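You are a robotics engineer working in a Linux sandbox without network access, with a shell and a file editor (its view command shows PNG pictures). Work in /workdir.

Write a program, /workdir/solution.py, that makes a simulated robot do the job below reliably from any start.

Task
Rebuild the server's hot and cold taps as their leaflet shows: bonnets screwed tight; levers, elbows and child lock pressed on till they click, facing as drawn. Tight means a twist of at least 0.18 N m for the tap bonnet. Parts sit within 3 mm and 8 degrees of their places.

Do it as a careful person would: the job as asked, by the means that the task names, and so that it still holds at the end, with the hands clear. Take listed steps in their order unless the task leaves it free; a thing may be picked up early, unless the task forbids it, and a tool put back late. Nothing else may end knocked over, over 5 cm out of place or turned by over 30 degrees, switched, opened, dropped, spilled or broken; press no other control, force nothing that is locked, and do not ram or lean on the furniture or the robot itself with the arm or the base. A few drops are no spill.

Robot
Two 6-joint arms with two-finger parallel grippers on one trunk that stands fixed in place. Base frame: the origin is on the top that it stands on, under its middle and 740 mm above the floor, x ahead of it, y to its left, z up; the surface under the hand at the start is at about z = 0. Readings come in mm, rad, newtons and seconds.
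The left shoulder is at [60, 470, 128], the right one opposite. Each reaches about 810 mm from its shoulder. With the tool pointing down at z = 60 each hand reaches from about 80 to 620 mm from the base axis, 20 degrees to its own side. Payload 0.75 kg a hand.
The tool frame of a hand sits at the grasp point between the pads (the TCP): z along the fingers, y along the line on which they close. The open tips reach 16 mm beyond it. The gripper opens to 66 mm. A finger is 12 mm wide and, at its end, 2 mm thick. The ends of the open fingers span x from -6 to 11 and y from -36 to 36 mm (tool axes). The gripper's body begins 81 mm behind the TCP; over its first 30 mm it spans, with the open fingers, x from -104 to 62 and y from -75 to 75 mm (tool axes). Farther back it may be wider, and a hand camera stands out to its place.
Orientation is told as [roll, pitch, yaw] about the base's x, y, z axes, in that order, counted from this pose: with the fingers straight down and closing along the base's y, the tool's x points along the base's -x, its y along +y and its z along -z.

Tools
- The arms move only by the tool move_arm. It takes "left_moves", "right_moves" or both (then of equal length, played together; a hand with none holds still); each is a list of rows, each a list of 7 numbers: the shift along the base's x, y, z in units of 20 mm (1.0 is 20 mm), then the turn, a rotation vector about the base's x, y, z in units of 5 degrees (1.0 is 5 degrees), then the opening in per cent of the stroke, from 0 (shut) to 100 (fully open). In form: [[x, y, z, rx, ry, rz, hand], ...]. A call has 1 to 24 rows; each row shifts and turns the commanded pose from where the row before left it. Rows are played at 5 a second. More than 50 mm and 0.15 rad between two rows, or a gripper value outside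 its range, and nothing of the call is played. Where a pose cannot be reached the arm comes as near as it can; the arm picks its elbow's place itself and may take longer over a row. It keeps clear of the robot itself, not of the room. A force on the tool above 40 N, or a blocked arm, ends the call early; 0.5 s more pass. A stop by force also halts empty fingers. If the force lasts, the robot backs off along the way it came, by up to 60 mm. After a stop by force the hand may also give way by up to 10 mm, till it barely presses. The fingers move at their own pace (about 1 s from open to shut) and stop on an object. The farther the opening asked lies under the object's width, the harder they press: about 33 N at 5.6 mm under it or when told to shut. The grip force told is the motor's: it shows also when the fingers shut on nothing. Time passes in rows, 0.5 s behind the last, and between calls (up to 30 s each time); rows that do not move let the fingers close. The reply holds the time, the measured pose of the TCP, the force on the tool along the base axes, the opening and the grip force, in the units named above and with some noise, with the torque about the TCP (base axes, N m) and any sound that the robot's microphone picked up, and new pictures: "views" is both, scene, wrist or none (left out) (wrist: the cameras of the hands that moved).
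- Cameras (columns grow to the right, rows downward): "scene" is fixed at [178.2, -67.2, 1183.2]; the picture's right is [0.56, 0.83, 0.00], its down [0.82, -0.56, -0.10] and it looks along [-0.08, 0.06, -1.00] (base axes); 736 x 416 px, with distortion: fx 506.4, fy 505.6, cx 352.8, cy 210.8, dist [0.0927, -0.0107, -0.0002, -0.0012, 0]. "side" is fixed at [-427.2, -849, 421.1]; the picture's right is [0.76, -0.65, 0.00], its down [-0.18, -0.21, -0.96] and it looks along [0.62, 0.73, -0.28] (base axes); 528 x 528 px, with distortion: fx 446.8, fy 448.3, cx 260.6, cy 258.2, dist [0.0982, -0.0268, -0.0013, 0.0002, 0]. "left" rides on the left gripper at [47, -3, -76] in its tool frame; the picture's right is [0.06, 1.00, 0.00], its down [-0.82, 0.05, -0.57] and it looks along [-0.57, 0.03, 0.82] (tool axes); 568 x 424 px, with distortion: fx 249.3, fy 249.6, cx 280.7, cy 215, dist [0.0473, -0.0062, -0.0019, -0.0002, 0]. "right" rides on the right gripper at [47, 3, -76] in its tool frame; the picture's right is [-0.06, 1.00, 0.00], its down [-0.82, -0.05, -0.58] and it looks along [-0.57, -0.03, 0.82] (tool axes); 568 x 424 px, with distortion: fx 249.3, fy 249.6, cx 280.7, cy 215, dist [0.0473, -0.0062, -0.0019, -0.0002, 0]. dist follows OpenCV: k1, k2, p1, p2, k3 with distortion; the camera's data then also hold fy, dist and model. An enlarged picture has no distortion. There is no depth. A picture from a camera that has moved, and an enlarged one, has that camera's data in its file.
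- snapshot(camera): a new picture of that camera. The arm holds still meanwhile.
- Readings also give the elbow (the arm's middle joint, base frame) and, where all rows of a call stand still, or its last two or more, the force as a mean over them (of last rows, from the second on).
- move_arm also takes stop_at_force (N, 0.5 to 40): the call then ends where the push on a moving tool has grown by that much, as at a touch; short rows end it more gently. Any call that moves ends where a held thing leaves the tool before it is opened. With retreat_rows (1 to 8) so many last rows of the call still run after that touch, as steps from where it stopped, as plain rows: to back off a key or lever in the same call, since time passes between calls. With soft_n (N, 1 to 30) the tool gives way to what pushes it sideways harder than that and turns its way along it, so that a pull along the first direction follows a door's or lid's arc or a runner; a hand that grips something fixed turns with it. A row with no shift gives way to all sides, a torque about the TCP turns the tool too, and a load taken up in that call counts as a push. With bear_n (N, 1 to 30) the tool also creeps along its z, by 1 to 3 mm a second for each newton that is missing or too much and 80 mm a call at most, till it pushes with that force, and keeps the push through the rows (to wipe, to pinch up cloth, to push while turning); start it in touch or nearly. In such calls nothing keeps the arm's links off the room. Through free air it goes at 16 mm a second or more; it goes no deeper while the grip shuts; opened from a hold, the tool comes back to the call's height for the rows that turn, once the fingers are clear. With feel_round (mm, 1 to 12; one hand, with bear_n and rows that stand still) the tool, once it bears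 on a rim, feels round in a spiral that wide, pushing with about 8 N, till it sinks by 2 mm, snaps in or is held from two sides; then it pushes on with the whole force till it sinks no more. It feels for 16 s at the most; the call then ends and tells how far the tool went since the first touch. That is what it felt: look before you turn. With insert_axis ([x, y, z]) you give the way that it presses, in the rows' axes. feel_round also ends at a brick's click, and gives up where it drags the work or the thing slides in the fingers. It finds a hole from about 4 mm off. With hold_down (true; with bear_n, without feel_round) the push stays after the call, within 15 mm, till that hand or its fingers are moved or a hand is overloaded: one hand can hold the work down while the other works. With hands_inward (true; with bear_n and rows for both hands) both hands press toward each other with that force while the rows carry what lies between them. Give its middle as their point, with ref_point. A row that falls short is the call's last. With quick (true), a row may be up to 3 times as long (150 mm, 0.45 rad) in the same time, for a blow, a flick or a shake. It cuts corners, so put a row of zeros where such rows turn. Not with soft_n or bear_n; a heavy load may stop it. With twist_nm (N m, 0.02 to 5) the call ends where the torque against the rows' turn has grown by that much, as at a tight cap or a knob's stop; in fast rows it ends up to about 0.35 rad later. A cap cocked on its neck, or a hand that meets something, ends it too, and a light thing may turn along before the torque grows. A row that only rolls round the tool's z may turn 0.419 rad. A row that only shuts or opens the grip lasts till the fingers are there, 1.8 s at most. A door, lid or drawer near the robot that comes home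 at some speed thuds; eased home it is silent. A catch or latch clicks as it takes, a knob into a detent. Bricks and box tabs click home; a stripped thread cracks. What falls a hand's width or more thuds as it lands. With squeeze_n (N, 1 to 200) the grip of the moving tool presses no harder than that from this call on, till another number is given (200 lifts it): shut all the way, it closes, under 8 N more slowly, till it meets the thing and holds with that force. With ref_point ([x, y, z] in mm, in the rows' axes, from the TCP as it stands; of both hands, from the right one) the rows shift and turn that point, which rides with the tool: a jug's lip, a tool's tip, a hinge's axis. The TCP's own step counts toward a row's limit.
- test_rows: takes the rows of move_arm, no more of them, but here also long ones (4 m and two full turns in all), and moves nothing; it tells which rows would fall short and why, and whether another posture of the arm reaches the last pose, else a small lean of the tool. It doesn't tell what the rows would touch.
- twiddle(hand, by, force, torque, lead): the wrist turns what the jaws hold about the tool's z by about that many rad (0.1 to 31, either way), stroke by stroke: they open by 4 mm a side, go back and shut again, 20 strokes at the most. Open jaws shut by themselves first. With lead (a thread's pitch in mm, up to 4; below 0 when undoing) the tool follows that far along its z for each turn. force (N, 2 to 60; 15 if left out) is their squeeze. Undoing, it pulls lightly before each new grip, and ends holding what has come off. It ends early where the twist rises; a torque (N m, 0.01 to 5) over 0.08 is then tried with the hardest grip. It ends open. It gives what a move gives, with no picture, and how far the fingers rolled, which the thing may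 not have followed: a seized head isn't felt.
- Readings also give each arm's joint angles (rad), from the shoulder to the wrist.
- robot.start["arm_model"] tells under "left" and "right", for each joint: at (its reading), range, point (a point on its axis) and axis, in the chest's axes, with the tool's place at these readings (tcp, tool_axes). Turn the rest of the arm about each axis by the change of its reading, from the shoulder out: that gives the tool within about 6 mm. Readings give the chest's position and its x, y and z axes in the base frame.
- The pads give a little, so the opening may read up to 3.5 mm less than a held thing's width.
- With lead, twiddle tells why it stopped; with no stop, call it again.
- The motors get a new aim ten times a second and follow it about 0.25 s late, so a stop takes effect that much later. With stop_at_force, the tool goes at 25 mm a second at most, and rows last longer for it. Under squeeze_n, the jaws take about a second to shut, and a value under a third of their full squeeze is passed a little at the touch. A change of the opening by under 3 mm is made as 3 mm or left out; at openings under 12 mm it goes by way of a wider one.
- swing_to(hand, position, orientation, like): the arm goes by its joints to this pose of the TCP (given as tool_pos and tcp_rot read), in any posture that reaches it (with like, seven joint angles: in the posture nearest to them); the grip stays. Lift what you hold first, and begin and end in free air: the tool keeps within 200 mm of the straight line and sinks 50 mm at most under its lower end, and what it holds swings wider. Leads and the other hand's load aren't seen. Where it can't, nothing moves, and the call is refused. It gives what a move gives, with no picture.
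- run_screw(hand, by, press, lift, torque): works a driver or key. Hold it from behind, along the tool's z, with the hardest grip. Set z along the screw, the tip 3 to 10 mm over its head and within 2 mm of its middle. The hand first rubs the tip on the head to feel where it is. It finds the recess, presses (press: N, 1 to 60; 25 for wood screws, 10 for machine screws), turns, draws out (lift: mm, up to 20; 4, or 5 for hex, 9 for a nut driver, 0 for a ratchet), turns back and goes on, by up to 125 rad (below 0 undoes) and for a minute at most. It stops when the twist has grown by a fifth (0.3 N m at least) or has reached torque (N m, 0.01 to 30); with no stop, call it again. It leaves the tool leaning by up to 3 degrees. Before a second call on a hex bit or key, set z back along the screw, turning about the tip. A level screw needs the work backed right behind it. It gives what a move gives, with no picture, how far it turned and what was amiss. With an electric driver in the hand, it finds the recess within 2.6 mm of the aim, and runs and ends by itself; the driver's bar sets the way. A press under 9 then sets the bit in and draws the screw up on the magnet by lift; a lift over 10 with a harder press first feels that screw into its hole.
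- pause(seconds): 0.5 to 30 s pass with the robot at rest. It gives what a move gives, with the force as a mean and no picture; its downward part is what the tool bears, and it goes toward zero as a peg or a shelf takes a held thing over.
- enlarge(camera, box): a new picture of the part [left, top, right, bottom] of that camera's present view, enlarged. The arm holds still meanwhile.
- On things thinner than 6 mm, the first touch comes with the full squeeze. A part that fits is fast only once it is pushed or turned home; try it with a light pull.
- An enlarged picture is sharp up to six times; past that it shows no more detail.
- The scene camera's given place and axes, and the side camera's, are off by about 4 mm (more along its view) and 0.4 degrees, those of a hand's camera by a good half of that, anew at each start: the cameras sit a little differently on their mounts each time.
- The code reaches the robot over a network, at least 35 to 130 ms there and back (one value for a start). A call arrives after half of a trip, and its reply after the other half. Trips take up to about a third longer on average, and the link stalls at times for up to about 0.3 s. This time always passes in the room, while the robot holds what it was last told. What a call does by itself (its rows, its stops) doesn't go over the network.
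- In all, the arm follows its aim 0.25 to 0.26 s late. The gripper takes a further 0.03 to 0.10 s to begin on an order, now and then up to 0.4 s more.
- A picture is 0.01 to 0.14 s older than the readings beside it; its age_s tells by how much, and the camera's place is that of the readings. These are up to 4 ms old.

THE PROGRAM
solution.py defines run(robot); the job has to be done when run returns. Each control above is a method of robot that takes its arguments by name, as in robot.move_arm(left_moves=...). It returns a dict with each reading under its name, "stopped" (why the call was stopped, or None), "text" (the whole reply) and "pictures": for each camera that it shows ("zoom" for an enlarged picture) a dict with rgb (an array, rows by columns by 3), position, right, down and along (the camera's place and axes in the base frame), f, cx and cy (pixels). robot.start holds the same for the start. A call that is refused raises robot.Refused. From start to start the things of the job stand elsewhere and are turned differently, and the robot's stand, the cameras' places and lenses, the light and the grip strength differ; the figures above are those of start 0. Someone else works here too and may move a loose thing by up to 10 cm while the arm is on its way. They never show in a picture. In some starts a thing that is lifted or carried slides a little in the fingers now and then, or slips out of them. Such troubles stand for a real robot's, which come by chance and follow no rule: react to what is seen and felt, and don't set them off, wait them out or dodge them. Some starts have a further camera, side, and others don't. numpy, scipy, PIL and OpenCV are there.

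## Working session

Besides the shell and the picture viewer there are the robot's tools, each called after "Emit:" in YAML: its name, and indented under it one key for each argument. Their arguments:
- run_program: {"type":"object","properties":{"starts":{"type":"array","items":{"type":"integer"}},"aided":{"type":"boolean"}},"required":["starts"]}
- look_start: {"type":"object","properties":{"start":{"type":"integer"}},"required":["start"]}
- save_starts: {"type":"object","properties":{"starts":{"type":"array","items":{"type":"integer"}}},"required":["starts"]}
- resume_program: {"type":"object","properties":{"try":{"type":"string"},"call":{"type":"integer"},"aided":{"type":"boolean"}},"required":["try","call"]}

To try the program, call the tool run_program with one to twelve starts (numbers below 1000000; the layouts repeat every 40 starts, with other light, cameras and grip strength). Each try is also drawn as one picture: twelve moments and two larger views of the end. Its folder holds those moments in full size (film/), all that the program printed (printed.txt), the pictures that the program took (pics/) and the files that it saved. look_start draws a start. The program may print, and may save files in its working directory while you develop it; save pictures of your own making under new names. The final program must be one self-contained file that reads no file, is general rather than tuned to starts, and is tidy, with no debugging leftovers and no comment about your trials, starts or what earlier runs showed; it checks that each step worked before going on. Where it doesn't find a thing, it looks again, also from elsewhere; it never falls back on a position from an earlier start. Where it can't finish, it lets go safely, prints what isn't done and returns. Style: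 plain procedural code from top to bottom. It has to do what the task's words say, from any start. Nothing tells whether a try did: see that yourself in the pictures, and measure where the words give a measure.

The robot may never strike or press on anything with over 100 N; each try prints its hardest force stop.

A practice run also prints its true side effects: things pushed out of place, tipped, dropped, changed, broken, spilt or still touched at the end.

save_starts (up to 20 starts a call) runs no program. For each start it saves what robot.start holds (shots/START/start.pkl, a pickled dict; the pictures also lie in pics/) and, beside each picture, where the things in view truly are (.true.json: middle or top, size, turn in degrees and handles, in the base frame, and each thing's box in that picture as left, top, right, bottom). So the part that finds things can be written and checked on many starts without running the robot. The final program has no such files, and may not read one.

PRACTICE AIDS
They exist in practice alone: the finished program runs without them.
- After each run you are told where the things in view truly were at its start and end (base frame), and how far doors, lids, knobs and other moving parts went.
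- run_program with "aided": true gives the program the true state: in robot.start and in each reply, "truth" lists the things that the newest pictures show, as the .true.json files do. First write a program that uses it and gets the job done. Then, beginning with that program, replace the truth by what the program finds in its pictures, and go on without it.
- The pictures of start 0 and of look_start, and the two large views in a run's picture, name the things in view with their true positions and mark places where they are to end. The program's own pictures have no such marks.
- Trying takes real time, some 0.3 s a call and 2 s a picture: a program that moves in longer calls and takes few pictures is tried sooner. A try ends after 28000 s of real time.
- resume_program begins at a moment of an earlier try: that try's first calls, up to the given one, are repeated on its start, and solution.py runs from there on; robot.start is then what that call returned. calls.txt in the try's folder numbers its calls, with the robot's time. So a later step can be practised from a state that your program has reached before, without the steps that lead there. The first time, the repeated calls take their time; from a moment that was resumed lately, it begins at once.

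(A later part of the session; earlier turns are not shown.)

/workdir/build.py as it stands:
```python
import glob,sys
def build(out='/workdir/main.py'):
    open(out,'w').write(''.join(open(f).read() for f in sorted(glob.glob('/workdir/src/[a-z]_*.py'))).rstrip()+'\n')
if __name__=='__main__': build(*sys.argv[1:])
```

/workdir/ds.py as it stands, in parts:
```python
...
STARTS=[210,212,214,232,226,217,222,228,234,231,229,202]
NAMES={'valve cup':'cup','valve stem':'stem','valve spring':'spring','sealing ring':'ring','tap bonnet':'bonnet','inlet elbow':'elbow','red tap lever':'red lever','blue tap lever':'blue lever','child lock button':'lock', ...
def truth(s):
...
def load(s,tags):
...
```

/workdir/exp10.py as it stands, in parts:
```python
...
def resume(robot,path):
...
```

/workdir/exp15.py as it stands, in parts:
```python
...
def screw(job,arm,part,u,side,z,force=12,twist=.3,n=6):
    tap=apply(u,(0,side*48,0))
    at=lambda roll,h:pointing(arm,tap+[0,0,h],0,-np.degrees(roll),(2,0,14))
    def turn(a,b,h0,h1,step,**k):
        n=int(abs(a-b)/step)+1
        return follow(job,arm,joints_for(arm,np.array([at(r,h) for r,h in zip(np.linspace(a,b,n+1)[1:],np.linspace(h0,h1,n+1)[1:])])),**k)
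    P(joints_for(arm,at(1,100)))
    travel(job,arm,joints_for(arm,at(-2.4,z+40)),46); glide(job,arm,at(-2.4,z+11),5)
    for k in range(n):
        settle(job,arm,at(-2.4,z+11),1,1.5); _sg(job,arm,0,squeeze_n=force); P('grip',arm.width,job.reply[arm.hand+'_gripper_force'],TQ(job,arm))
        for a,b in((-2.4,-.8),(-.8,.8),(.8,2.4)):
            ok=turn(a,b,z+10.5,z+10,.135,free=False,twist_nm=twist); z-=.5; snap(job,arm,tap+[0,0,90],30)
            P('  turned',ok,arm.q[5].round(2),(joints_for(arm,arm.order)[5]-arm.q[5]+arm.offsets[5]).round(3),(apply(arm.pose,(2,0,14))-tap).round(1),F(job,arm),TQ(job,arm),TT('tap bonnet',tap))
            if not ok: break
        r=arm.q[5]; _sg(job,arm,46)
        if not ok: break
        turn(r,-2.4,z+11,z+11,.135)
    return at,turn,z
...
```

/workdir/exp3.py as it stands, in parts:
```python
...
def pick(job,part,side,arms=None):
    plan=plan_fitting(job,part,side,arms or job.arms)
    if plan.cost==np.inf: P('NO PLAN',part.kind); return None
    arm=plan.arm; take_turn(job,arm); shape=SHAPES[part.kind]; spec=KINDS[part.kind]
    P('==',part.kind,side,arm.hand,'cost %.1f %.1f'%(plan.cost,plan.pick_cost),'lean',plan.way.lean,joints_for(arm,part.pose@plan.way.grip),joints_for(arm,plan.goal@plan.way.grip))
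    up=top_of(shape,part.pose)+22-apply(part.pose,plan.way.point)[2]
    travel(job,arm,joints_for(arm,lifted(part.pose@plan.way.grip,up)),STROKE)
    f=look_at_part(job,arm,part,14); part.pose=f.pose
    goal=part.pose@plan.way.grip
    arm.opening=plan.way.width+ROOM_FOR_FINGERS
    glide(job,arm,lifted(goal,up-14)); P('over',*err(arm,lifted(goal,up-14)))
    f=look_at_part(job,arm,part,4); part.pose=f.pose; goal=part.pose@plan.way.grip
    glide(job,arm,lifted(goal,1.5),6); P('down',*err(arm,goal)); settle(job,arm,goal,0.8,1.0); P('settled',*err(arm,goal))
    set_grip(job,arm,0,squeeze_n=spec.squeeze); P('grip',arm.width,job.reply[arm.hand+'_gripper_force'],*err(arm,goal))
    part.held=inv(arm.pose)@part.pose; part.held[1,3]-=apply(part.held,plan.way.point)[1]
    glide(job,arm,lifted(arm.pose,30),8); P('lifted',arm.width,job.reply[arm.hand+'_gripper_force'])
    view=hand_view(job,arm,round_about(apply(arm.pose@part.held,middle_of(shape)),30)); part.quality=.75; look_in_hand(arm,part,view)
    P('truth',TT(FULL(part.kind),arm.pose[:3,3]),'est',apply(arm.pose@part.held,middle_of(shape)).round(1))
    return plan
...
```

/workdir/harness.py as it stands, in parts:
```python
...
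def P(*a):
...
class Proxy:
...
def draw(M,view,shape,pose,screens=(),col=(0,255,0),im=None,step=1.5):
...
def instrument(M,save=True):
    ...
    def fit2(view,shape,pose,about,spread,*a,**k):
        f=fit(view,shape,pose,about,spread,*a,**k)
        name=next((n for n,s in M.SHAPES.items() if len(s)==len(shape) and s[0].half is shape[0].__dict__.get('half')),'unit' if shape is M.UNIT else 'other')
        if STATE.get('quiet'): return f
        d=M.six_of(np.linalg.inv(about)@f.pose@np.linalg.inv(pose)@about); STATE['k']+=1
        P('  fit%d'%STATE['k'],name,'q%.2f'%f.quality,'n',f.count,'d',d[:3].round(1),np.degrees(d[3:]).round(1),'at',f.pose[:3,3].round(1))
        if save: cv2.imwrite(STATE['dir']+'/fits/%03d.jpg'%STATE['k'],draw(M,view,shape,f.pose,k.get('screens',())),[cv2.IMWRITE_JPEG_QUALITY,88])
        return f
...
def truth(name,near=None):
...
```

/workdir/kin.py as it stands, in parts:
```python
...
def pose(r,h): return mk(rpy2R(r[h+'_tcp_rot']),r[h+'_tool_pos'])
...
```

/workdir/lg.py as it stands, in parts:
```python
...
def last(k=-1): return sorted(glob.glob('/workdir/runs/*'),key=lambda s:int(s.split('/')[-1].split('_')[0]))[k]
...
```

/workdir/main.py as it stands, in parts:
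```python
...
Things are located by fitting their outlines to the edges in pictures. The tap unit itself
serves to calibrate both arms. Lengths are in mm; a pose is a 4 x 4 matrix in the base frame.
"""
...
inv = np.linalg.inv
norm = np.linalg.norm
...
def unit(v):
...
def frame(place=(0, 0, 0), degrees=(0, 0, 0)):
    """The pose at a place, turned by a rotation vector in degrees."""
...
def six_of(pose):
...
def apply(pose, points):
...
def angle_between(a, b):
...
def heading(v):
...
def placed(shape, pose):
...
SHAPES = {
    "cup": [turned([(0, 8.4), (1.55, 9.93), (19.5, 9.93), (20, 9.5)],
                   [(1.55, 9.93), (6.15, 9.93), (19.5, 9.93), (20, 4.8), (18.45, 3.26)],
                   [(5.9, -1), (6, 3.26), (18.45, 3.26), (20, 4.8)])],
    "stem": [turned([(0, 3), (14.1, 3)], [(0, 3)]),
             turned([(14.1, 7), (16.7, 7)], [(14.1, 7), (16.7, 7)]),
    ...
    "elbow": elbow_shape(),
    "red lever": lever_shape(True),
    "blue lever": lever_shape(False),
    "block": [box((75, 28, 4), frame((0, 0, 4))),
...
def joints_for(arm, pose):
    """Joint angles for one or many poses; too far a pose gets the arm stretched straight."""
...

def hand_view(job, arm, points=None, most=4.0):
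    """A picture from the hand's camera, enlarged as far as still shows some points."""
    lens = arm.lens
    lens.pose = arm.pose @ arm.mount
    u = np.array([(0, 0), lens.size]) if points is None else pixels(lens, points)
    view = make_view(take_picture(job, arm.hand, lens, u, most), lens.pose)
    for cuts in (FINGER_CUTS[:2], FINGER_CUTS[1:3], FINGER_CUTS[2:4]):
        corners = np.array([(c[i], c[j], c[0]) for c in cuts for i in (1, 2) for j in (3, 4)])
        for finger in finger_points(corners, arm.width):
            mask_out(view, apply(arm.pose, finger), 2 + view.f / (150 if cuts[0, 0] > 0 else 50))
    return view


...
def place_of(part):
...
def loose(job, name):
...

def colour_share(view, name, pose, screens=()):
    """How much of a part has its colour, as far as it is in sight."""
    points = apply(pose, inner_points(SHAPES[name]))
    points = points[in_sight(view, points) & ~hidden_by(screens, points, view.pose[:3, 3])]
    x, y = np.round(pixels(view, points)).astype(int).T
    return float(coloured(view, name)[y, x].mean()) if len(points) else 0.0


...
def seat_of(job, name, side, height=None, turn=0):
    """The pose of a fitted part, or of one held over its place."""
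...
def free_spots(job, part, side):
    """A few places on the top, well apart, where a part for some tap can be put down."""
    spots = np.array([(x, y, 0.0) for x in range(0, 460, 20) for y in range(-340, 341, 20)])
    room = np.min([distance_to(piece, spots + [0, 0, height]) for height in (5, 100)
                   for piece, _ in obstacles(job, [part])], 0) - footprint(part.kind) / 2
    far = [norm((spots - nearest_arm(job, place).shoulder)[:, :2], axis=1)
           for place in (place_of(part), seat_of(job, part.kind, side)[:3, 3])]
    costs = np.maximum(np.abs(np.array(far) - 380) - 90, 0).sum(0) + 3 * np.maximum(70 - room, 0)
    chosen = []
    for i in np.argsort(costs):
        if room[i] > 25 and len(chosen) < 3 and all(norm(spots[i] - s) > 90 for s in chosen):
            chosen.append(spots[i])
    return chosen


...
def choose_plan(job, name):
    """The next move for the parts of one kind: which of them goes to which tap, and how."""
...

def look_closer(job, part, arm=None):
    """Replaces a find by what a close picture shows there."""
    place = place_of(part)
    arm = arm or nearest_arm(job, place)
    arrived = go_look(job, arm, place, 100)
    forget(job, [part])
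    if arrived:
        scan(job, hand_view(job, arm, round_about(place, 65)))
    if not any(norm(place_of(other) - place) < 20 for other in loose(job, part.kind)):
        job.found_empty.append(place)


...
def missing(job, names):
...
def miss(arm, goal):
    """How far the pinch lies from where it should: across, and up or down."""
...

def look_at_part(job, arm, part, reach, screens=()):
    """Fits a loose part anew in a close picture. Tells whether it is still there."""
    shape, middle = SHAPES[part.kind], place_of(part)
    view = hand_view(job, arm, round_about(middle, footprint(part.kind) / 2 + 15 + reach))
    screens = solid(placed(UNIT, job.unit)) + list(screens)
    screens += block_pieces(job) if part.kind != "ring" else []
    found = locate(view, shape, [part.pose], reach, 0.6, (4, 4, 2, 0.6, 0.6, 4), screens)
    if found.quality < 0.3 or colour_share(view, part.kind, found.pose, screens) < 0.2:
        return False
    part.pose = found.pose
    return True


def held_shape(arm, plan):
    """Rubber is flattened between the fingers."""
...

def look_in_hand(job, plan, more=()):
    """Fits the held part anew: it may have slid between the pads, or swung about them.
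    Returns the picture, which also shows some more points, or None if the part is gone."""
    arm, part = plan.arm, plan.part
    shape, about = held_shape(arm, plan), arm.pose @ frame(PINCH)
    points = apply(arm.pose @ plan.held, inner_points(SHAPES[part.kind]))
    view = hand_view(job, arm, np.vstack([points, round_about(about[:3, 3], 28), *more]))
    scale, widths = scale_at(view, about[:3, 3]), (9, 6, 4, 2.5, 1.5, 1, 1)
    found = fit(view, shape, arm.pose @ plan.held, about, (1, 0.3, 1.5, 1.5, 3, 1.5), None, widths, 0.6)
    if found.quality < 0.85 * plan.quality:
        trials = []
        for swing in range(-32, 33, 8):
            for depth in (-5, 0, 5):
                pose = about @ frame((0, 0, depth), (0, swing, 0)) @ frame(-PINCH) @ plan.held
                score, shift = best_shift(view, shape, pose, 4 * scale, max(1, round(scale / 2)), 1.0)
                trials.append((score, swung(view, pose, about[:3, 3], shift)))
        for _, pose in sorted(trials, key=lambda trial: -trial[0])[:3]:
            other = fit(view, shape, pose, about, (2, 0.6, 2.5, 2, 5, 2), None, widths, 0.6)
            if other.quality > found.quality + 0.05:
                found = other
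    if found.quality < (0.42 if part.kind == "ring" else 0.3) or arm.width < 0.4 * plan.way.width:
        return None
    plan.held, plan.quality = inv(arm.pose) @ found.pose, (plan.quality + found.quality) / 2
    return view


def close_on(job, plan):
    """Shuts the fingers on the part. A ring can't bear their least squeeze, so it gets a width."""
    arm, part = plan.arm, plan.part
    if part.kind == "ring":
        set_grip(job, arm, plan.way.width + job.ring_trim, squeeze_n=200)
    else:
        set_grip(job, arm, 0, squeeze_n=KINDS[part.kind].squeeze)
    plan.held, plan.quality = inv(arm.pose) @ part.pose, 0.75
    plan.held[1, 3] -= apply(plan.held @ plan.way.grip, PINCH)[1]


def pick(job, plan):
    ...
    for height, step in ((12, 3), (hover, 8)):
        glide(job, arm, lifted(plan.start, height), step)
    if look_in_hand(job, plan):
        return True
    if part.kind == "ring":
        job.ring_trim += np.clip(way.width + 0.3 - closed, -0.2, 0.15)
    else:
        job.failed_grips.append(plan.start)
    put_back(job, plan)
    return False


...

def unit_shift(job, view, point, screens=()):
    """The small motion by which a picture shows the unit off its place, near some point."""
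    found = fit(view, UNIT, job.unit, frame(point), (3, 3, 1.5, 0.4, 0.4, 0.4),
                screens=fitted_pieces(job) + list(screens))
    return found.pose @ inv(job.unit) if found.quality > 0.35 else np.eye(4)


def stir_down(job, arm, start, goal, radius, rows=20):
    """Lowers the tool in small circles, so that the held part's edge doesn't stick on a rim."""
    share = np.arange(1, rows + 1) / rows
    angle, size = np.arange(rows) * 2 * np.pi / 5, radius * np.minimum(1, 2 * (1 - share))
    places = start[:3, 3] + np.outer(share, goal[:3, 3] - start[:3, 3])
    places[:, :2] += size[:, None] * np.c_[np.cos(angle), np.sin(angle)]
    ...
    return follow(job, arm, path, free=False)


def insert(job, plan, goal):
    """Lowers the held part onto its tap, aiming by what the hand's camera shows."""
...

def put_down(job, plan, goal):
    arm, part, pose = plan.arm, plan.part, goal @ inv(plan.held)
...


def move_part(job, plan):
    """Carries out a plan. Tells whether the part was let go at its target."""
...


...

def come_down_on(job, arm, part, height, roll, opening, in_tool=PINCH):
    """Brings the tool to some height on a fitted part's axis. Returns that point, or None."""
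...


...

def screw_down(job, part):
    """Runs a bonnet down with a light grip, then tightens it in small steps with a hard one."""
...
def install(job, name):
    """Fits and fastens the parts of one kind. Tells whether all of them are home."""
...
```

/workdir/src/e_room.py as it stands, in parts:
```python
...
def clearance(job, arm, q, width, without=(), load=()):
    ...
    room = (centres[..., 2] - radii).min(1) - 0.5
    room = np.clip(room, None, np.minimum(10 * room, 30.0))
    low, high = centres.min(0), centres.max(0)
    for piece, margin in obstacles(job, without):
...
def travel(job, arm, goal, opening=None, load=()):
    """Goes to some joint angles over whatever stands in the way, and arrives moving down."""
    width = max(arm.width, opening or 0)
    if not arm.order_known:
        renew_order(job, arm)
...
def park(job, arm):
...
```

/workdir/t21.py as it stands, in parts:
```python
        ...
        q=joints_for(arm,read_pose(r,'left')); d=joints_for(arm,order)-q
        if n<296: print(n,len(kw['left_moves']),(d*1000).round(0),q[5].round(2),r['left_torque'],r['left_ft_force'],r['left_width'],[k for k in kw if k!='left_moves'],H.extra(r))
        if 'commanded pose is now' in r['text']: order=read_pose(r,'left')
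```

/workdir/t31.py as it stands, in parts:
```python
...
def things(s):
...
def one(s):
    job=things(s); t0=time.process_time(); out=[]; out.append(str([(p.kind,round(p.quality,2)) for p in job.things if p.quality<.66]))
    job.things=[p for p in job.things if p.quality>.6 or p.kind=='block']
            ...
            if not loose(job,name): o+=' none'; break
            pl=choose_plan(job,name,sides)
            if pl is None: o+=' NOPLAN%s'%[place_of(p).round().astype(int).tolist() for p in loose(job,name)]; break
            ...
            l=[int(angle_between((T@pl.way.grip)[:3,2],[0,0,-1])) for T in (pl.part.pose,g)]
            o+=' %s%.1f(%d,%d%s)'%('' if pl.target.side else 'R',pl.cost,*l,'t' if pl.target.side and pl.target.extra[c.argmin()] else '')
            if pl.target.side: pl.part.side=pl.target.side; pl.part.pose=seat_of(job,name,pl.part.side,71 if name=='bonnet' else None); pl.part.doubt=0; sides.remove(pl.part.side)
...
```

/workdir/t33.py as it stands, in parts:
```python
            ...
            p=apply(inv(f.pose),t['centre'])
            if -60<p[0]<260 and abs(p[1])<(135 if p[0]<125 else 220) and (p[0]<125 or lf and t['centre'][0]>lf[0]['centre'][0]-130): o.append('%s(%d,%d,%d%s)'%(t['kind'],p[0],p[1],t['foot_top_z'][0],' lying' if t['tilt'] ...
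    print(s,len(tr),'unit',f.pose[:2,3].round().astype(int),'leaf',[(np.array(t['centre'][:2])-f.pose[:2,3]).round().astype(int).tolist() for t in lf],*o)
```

```bash
cd /workdir && df -h . | tail -1; du -sh runs runs/032_start210 runs/032_start210/*; python - <<'E'
p='/workdir/src/e_room.py'; s=open(p).read()
s=s.replace("    room = np.clip(room, None, np.minimum(10 * room, 30.0))\n","    room = np.minimum(np.minimum(room, 10 * room), 30.0)\n")
s=s.replace("    width = max(arm.width, opening or 0)\n","    width = arm.width if opening is None else opening\n")
open(p,'w').write(s)
E
cat > devrun.py <<'E'
"""dev only: runs main.run with event logging"""
import sys; sys.path.insert(0,'/workdir')
import harness as H, numpy as np, pickle, os, traceback, time, shutil, importlib.util
from harness import P
NAMES={'cup':'valve cup','stem':'valve stem','spring':'valve spring','ring':'sealing ring','bonnet':'tap bonnet','elbow':'inlet elbow','red lever':'red tap lever','blue lever':'blue tap lever','lock':'child lock button'}
def r1(v): return np.round(np.asarray(v,float),1).tolist()
def r0(v): return np.round(np.asarray(v,float)).astype(int).tolist()
def instrument(M,d='.',save=True):
    os.makedirs(d+'/fits',exist_ok=True); S=H.STATE; last={}
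    def wrap(name,after=None,before=None):
        f=getattr(M,name,None)
        if f is None: return
        def g(*a,**k):
            b=before(*a,**k) if before else None
            r=f(*a,**k)
            if after:
                try: after(r,b,*a,**k)
                except Exception as e: P('logerr',name,repr(e))
            return r
        setattr(M,name,g)
    def pic(view,shape,pose,screens=()):
        S['k']+=1
        if save: H.cv2.imwrite(d+'/fits/%03d.jpg'%S['k'],H.draw(M,view,shape,pose,screens,step=2),[H.cv2.IMWRITE_JPEG_QUALITY,85])
        return 'pic%d'%S['k']
    def TT(kind,near):
        t=H.truth(NAMES[kind],near)[:1]
        return 'TRUE %s z%s yaw%d tilt%d'%(r0(t[0]['centre'][:2]),r0(t[0]['foot_top_z']),t[0]['yaw'],t[0]['tilt']) if t else ''
    def desc(p): return '%s%s q%.2f%s%s'%(p.kind,r0(M.place_of(p)),p.quality,'' if p.pose[2,2]>.95 else ' up%.1f'%p.pose[2,2],'n' if p.near else '')
    wrap('hand_view',lambda r,b,*a,**k:last.update(view=r))
    wrap('locate',lambda r,b,*a,**k:last.update(loc=r))
    wrap('fit',lambda r,b,*a,**k:last.update(fit=r,q=max(last.get('q',0),r.quality)))
    wrap('colour_share',lambda r,b,*a,**k:last.update(col=r))
    wrap('calibrate',lambda r,b,job:P('CALIB',r,r1(job.unit[:3,3]),[r1(np.degrees(a.offsets)) for a in job.arms]))
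    wrap('search',lambda r,b,job,names:P('SEARCHED',names if len(names)==1 else 'all','missing',M.missing(job,names),[desc(p) for p in job.things if p.side is None and (len(names)>1 or p.kind in names)]))
    wrap('look_closer',lambda r,b,job,part,arm=None:P(' closer',desc(part),'->',[desc(p) for p in M.loose(job,part.kind)],pic(last['view'],M.SHAPES[part.kind],min(M.loose(job,part.kind)+[part],key=lambda p:M.norm(M.place_of(p)-M.place_of(part))+20*(p is part)).pose)))
    wrap('move_part',lambda r,b,job,plan:r or P('MOVE FAILED'),lambda job,plan:P('==',desc(plan.part),'side',plan.target.side,plan.arm.hand,'cost %.1f %.1f'%(plan.cost,plan.way.cost),'sort',r0(plan.way.sort),'q',r1(M.joints_for(plan.arm,plan.part.pose@plan.way.grip))))
    wrap('look_at_part',lambda r,b,job,arm,part,*a:P('  look',r,'q%.2f col%.2f'%(last['loc'].quality,last.get('col',0)),'d',r1(M.place_of(part)-b),pic(last['view'],M.SHAPES[part.kind],last['loc'].pose)),lambda job,arm,part,*a:M.place_of(part))
    wrap('close_on',lambda r,b,job,plan:P('  grip w%.1f f%.1f'%(plan.arm.width,job.reply[plan.arm.hand+'_gripper_force']),'miss',r1(M.miss(plan.arm,plan.start))))
    def lih(r,b,job,plan,*a):
        arm=plan.arm; A=M.frame(M.PINCH); dd=M.six_of(M.inv(A)@plan.held@M.inv(b)@A); pose=arm.pose@plan.held
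        P('  held' if r else '  NOT HELD','q%.2f w%.1f'%(last['q'],arm.width),'d',r1(dd[:3]),r0(np.degrees(dd[3:])),pic(last['view'],M.held_shape(arm,plan),pose),'' if r else TT(plan.part.kind,pose[:3,3]))
    wrap('look_in_hand',lih,lambda job,plan,*a:(last.update(q=0),plan.held)[1])
    wrap('unit_shift',lambda r,b,job,view,point,*a:last.update(us='us q%.2f %s'%(last['fit'].quality,r1(M.apply(r,point)-point))))
    wrap('stir_down',lambda r,b,job,arm,start,goal,*a:P('  lowered',r,last.get('us'),'from',b[0],'to',r1(M.apply(arm.pose,M.PINCH)-M.apply(goal,M.PINCH)),'dF',r0(np.array(job.reply[arm.hand+'_ft_force'])-b[1]),'w%.1f'%arm.width,'lean',int(M.angle_between(goal[:3,2],[0,0,-1]))),lambda job,arm,start,*a:(r1(M.apply(arm.pose,M.PINCH)-M.apply(start,M.PINCH)),np.array(job.reply[arm.hand+'_ft_force'])))
    def ins(r,b,job,arm,part,side,*a):
        o=M.inv(M.seat_of(job,part.kind,side))@part.pose
        P('  INSPECT',part.kind,side,r,'q%.2f col%.2f'%(part.quality,last.get('col',0)),r1(o[:3,3]),'tilt%d turn%d'%(M.angle_between(o[:3,2],[0,0,1]),M.heading(o[:3,0])),last.get('us'),pic(last['view'],M.SHAPES[part.kind],part.pose,M.placed(M.UNIT,job.unit)),TT(part.kind,part.pose[:3,3]))
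    wrap('inspect',ins)
    wrap('come_down_on',lambda r,b,job,arm,part,h,roll,*a:P('  down on',part.kind,arm.hand,'h%.1f roll%d'%(h,roll),r is not None,last.get('us')))
    def tw(r,b,job,arm,point,first,lastr,*a):
        if abs(first-lastr)>6 or r>.012: P('   twist %d..%d lag %.3f w%.1f'%(first,lastr,r,arm.width),job.reply[arm.hand+'_torque'],r1(M.apply(arm.pose,M.PINCH)-point))
    wrap('twist',tw)
    def pl(r,b,job,arm,*a,**k):
        if last.get('pressing'): P('    play',r,'tipz %.1f'%M.apply(arm.pose,M.TIP)[2],job.reply[arm.hand+'_ft_force']) if len(a[0])==11 else None
    wrap('play',pl)
    wrap('press',lambda r,b,job,part:(last.update(pressing=0),P('  PRESSED',part.kind,r)),lambda *a:last.update(pressing=1))
    wrap('screw_down',lambda r,b,job,part:P('  SCREWED',r))
    wrap('put_back',None,lambda job,plan:P('PUT BACK',plan.part.kind))
    wrap('put_down',lambda r,b,job,plan,goal:P('  put down',r0(goal[:3,3]),TT(plan.part.kind,goal[:3,3])))
    wrap('hook_out',lambda r,b,*a:P('HOOKED',r))
    wrap('settle',lambda r,b,job,arm,goal,*a:r or P('  settle failed',r1(M.miss(arm,goal))))
    def ck(job,name):
        rb=job.robot; job.robot=None; pickle.dump((job,S['n']),open(d+'/ck_%s.pkl'%name.replace(' ',''),'wb')); job.robot=rb; P('STEP',name,'cpu %d'%time.process_time())
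    wrap('install',lambda r,b,job,name:r or P('INSTALL FAILED',name),ck)
def load_main(path):
    spec=importlib.util.spec_from_file_location('M',path); M=importlib.util.module_from_spec(spec); spec.loader.exec_module(M); return M
def finish(M,job,name):
    todo=list(M.KINDS); todo=todo[todo.index(name):]
    while todo and M.install(job,todo[0]): todo.pop(0)
    for arm in job.arms: M.park(job,arm)
    print('left',todo)
def run(robot,resume=None):
    shutil.copy('/workdir/main.py','main_used.py'); M=load_main('main_used.py')
    robot=H.Proxy(robot); instrument(M)
    try:
        if resume:
            job,n=pickle.load(open('/workdir/runs/%s/ck_%s.pkl'%(resume[0],resume[1].replace(' ','')),'rb')); job.robot=robot; H.STATE['n']=n; finish(M,job,resume[1])
        else: M.run(robot)
    except Exception:
        P(traceback.format_exc()); print(traceback.format_exc()[-400:])
    P('END cpu %d'%time.process_time())
E
cat > solution.py <<'E'
import sys; sys.path.insert(0,'/workdir')
from devrun import run
E
python build.py
python - <<'E'
import re
s=open('/workdir/t31.py').read()
s=s.replace("job=things(s); t0","job=things(s); job.failed_grips=[]; t0").replace("choose_plan(job,name,sides)","choose_plan(job,name)").replace("o+=' %s%.1f(%d,%d%s)'%('' if pl.target.side else 'R',pl.cost,","o+=' %s%.1f%s(%d,%d%s)'%('' if pl.target.side else 'R',pl.cost,'h%d'%pl.way.sort[0] if pl.way.sort[0] else '',").replace("; out.append(str([(p.kind,round(p.quality,2)) for p in job.things if p.quality<.66]))","")
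open('/workdir/t31.py','w').write(s)
E
timeout 560 python -u t31.py
```

```text
/dev/vda        252G  4.8G   77G   6% /
2.5G	runs
210 14s cup: 0.5(0,0) 0.6(7,7) | stem: 0.2(0,0) 1.1(22,22) | spring: 0.4(0,0) 3.4(22,22) | ring: 0.7(0,0) 0.9(0,0) | bonnet: 0.1(0,0) 0.2(0,0) | elbow: 6.3h1(45,45) 9.2h1(23,67) | red lever: 1.0(0,0) | blue lever: 3.9(30,30) | lock: 0.5(0,0)
212 22s cup: 0.5(0,0) 0.5(0,0) | stem: 0.1(0,0) 0.1(0,0) | spring: 0.4(0,0) NOPLAN[[273, 7, 11]] | ring: 0.9h1(0,0) 1.0h1(0,0) | bonnet: 0.3(0,0) 0.3(7,7) | elbow: 5.8h1(45,45) 9.4h1(23,67) | red lever: 0.6(0,0) | blue lever: 0.7(7,7) | lock: 0.7(0,0)
214 17s cup: 0.5(0,0) 0.7(0,0) | stem: 0.1(0,0) 2.4h1(7,7) | spring: 0.4(0,0) 0.5(0,0) | ring: 1.0h1(0,0) 1.1h1(0,0) | bonnet: 0.1(0,0) 0.1(0,0) | elbow: 5.8h1(45,44) 8.0h1(37,52) | red lever: 0.9(0,0) | blue lever: 0.9(6,7) | lock: 0.7(0,0)
232 22s cup: 0.5(0,0) 0.5(0,0) | stem: 0.3(7,7) 0.9(15,15) | spring: 0.4(0,0) 0.4(0,0) | ring: 0.8(0,0) 0.9h1(0,0) | bonnet: 0.1(0,0) 0.1(0,0) | elbow: 8.2h1(45,44t) 10.7h1(23,67) | red lever: 2.9(22,22) | blue lever: 1.0(0,0) | lock: 0.6(0,0)
226 27s cup: 0.5(0,0) 0.5(0,0) | stem: 0.1(0,0) 0.1(0,0) | spring: 0.6(7,7) R10.1(0,0) 5.5(37,52) | ring: 0.9h1(0,0) 1.3h1(15,15) | bonnet: 0.1(0,0) 0.3(7,7) | elbow: R15.0h2(13,13) 7.4h1(30,60) none | red lever: 2.4(22,22) | blue lever: 1.2(14,15) | lock: 2.6(30,30)
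217 23s cup: 0.5(0,0) 0.5(0,0) | stem: 0.2(7,7) 0.6(15,14) | spring: 0.4(0,0) 0.5(7,7) | ring: 0.9h1(0,0) 1.0h1(7,7) | bonnet: 0.2(7,7) 0.6(14,14) | elbow: 10.6h1(37,52t) R10.4h1(5,5) 5.9h1(45,45) | red lever: R4.0(0,0) 1.1(0,0) | blue lever: 1.4(7,7) | lock: 1.9(22,22)
222 16s cup: 0.6(7,7) 0.7(7,7) | stem: 0.1(0,0) 0.3(7,7) | spring: 0.5(7,7) R10.6(7,7) 5.8(37,52) | ring: 1.0(0,0) 1.1h1(8,7) | bonnet: 0.1(0,0) 0.3(7,7) | elbow: 6.7h1(38,52) 7.3h1(53,37) | red lever: R3.9(0,0) 1.0(0,0) | blue lever: 1.1(7,7) | lock: 0.5(0,0)
228 10s cup: 0.5(0,0) 0.6(7,7) | stem: 0.3(7,7) 0.6(15,15) | spring: 0.4(0,0) 0.5(7,7) | ring: 1.0(0,0) 1.3h1(7,7) | bonnet: 0.1(0,0) 0.2(7,7) | elbow: 7.4h1(45,44) 7.5h1(37,52) | red lever: 0.9(0,0) | blue lever: 4.4(30,30) | lock: 0.7(0,0)
234 20s cup: 0.5(0,0) 0.8(7,7) | stem: 0.1(0,0) 0.4(7,7) | spring: 0.4(0,0) NOPLAN[[328, -60, 11]] | ring: 0.9(0,0) 0.9h1(0,0) | bonnet: 0.2(0,0) 0.3(7,7) | elbow: 8.2h1(30,60) 9.0h1(23,67t) | red lever: 1.1(0,0) | blue lever: 3.2(22,22t) | lock: 0.5(0,0)
231 15s cup: 0.5(0,0) 0.5(0,0) | stem: 0.1(0,0) 0.6(14,15) | spring: 0.4(0,0) 0.4(0,0) | ring: 0.9(1,0) 0.9h1(0,0) | bonnet: 0.1(0,0) 0.1(0,0) | elbow: 8.7h1(23,67) 8.7h1(52,37t) | red lever: 0.7(7,7) | blue lever: 0.4(0,0) | lock: 1.5(15,15)
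229 10s cup: 0.5(0,0) 0.6(0,0) | stem: 0.2(0,0) 0.2(0,0) | spring: 0.4(0,0) 0.4(0,0) | ring: 0.8(0,0) 0.9h1(0,0) | bonnet: 0.1(0,0) 0.1(0,0) | elbow: 8.4h1(45,45t) 8.5h1(30,60t) | red lever: 0.9(0,0) | blue lever: 2.0(22,22) | lock: 0.5(0,0)
202 17s cup: 0.5(0,0) 0.5(0,0) | stem: 0.1(0,0) 0.1(0,0) | spring: 0.4(0,0) 0.4(0,0) | ring: 1.0(1,0) 1.0(0,0) | bonnet: 0.1(0,0) 0.3(0,0) | elbow: 9.1h1(37,52t) R11.8h1(5,5) 7.6h1(45,45) | red lever: 1.3(7,7) | blue lever: 0.4(0,0) | lock: 0.7(7,7)
```

```bash
cd /workdir && ls && wc -l src/*.py && cat devrun.py
```

```text
__pycache__
build.py
dev.py
devrun.py
ds.py
exp1.py
exp10.py
exp11.py
exp12.py
exp13.py
exp14.py
exp15.py
exp16.py
exp17.py
exp18.py
exp19.py
exp2.py
exp3.py
exp4.py
exp5.py
exp6.py
exp7.py
exp8.py
exp9.py
fixm.py
harness.py
jl.py
kin.py
lagfit.py
lg.py
main.py
mont.py
partm.py
pics
runs
sf.py
sfit.py
shapefit.py
shots
solution.py
src
st12.py
start0
t1.py
t10.py
t11.py
t12.py
t13.py
t14.py
t15.py
t16.py
t17.py
t18.py
t19.py
t2.py
t20.py
t21.py
t22.py
t23.py
t24.py
t25.py
t26.py
t27.py
t28.py
t29.py
t3.py
t30.py
t31.py
t32.py
t33.py
t34.py
t35.py
t4.py
t5.py
t6.py
t7.py
t8.py
t9.py
tmp
vis.py
  196 src/a_geometry.py
  155 src/b_models.py
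  185 src/c_vision.py
  196 src/d_arms.py
  111 src/e_room.py
   90 src/f_calibration.py
  210 src/g_finding.py
  164 src/h_planning.py
  139 src/i_searching.py
  219 src/j_handling.py
  157 src/k_fastening.py
   66 src/l_job.py
 1888 total
"""dev only: runs main.run with event logging"""
import sys; sys.path.insert(0,'/workdir')
import harness as H, numpy as np, pickle, os, traceback, time, shutil, importlib.util
from harness import P
NAMES={'cup':'valve cup','stem':'valve stem','spring':'valve spring','ring':'sealing ring','bonnet':'tap bonnet','elbow':'inlet elbow','red lever':'red tap lever','blue lever':'blue tap lever','lock':'child lock button'}
def r1(v): return np.round(np.asarray(v,float),1).tolist()
def r0(v): return np.round(np.asarray(v,float)).astype(int).tolist()
def instrument(M,d='.',save=True):
    os.makedirs(d+'/fits',exist_ok=True); S=H.STATE; last={}
    def wrap(name,after=None,before=None):
        f=getattr(M,name,None)
        if f is None: return
        def g(*a,**k):
            b=before(*a,**k) if before else None
            r=f(*a,**k)
            if after:
                try: after(r,b,*a,**k)
                except Exception as e: P('logerr',name,repr(e))
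            return r
        setattr(M,name,g)
    def pic(view,shape,pose,screens=()):
        S['k']+=1
        if save: H.cv2.imwrite(d+'/fits/%03d.jpg'%S['k'],H.draw(M,view,shape,pose,screens,step=2),[H.cv2.IMWRITE_JPEG_QUALITY,85])
        return 'pic%d'%S['k']
    def TT(kind,near):
        t=H.truth(NAMES[kind],near)[:1]
        return 'TRUE %s z%s yaw%d tilt%d'%(r0(t[0]['centre'][:2]),r0(t[0]['foot_top_z']),t[0]['yaw'],t[0]['tilt']) if t else ''
    def desc(p): return '%s%s q%.2f%s%s'%(p.kind,r0(M.place_of(p)),p.quality,'' if p.pose[2,2]>.95 else ' up%.1f'%p.pose[2,2],'n' if p.near else '')
    wrap('hand_view',lambda r,b,*a,**k:last.update(view=r))
    wrap('locate',lambda r,b,*a,**k:last.update(loc=r))
    wrap('fit',lambda r,b,*a,**k:last.update(fit=r,q=max(last.get('q',0),r.quality)))
    wrap('colour_share',lambda r,b,*a,**k:last.update(col=r))
    wrap('calibrate',lambda r,b,job:P('CALIB',r,r1(job.unit[:3,3]),[r1(np.degrees(a.offsets)) for a in job.arms]))
    wrap('search',lambda r,b,job,names:P('SEARCHED',names if len(names)==1 else 'all','missing',M.missing(job,names),[desc(p) for p in job.things if p.side is None and (len(names)>1 or p.kind in names)]))
    wrap('look_closer',lambda r,b,job,part,arm=None:P(' closer',desc(part),'->',[desc(p) for p in M.loose(job,part.kind)],pic(last['view'],M.SHAPES[part.kind],min(M.loose(job,part.kind)+[part],key=lambda p:M.norm(M.place_of(p)-M.place_of(part))+20*(p is part)).pose)))
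    wrap('move_part',lambda r,b,job,plan:r or P('MOVE FAILED'),lambda job,plan:P('==',desc(plan.part),'side',plan.target.side,plan.arm.hand,'cost %.1f %.1f'%(plan.cost,plan.way.cost),'sort',r0(plan.way.sort),'q',r1(M.joints_for(plan.arm,plan.part.pose@plan.way.grip))))
    wrap('look_at_part',lambda r,b,job,arm,part,*a:P('  look',r,'q%.2f col%.2f'%(last['loc'].quality,last.get('col',0)),'d',r1(M.place_of(part)-b),pic(last['view'],M.SHAPES[part.kind],last['loc'].pose)),lambda job,arm,part,*a:M.place_of(part))
    wrap('close_on',lambda r,b,job,plan:P('  grip w%.1f f%.1f'%(plan.arm.width,job.reply[plan.arm.hand+'_gripper_force']),'miss',r1(M.miss(plan.arm,plan.start))))
    def lih(r,b,job,plan,*a):
        arm=plan.arm; A=M.frame(M.PINCH); dd=M.six_of(M.inv(A)@plan.held@M.inv(b)@A); pose=arm.pose@plan.held
        P('  held' if r else '  NOT HELD','q%.2f w%.1f'%(last['q'],arm.width),'d',r1(dd[:3]),r0(np.degrees(dd[3:])),pic(last['view'],M.held_shape(arm,plan),pose),'' if r else TT(plan.part.kind,pose[:3,3]))
    wrap('look_in_hand',lih,lambda job,plan,*a:(last.update(q=0),plan.held)[1])
    wrap('unit_shift',lambda r,b,job,view,point,*a:last.update(us='us q%.2f %s'%(last['fit'].quality,r1(M.apply(r,point)-point))))
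    wrap('stir_down',lambda r,b,job,arm,start,goal,*a:P('  lowered',r,last.get('us'),'from',b[0],'to',r1(M.apply(arm.pose,M.PINCH)-M.apply(goal,M.PINCH)),'dF',r0(np.array(job.reply[arm.hand+'_ft_force'])-b[1]),'w%.1f'%arm.width,'lean',int(M.angle_between(goal[:3,2],[0,0,-1]))),lambda job,arm,start,*a:(r1(M.apply(arm.pose,M.PINCH)-M.apply(start,M.PINCH)),np.array(job.reply[arm.hand+'_ft_force'])))
    def ins(r,b,job,arm,part,side,*a):
        o=M.inv(M.seat_of(job,part.kind,side))@part.pose
        P('  INSPECT',part.kind,side,r,'q%.2f col%.2f'%(part.quality,last.get('col',0)),r1(o[:3,3]),'tilt%d turn%d'%(M.angle_between(o[:3,2],[0,0,1]),M.heading(o[:3,0])),last.get('us'),pic(last['view'],M.SHAPES[part.kind],part.pose,M.placed(M.UNIT,job.unit)),TT(part.kind,part.pose[:3,3]))
    wrap('inspect',ins)
    wrap('come_down_on',lambda r,b,job,arm,part,h,roll,*a:P('  down on',part.kind,arm.hand,'h%.1f roll%d'%(h,roll),r is not None,last.get('us')))
    def tw(r,b,job,arm,point,first,lastr,*a):
        if abs(first-lastr)>6 or r>.012: P('   twist %d..%d lag %.3f w%.1f'%(first,lastr,r,arm.width),job.reply[arm.hand+'_torque'],r1(M.apply(arm.pose,M.PINCH)-point))
    wrap('twist',tw)
    def pl(r,b,job,arm,*a,**k):
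        if last.get('pressing'): P('    play',r,'tipz %.1f'%M.apply(arm.pose,M.TIP)[2],job.reply[arm.hand+'_ft_force']) if len(a[0])==11 else None
    wrap('play',pl)
    wrap('press',lambda r,b,job,part:(last.update(pressing=0),P('  PRESSED',part.kind,r)),lambda *a:last.update(pressing=1))
    wrap('screw_down',lambda r,b,job,part:P('  SCREWED',r))
    wrap('put_back',None,lambda job,plan:P('PUT BACK',plan.part.kind))
    wrap('put_down',lambda r,b,job,plan,goal:P('  put down',r0(goal[:3,3]),TT(plan.part.kind,goal[:3,3])))
    wrap('hook_out',lambda r,b,*a:P('HOOKED',r))
    wrap('settle',lambda r,b,job,arm,goal,*a:r or P('  settle failed',r1(M.miss(arm,goal))))
    def ck(job,name):
        rb=job.robot; job.robot=None; pickle.dump((job,S['n']),open(d+'/ck_%s.pkl'%name.replace(' ',''),'wb')); job.robot=rb; P('STEP',name,'cpu %d'%time.process_time())
    wrap('install',lambda r,b,job,name:r or P('INSTALL FAILED',name),ck)
def load_main(path):
    spec=importlib.util.spec_from_file_location('M',path); M=importlib.util.module_from_spec(spec); spec.loader.exec_module(M); return M
def finish(M,job,name):
    todo=list(M.KINDS); todo=todo[todo.index(name):]
    while todo and M.install(job,todo[0]): todo.pop(0)
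    for arm in job.arms: M.park(job,arm)
    print('left',todo)
def run(robot,resume=None):
    shutil.copy('/workdir/main.py','main_used.py'); M=load_main('main_used.py')
    robot=H.Proxy(robot); instrument(M)
    try:
        if resume:
            job,n=pickle.load(open('/workdir/runs/%s/ck_%s.pkl'%(resume[0],resume[1].replace(' ','')),'rb')); job.robot=robot; H.STATE['n']=n; finish(M,job,resume[1])
        else: M.run(robot)
    except Exception:
        P(traceback.format_exc()); print(traceback.format_exc()[-400:])
    P('END cpu %d'%time.process_time())
```

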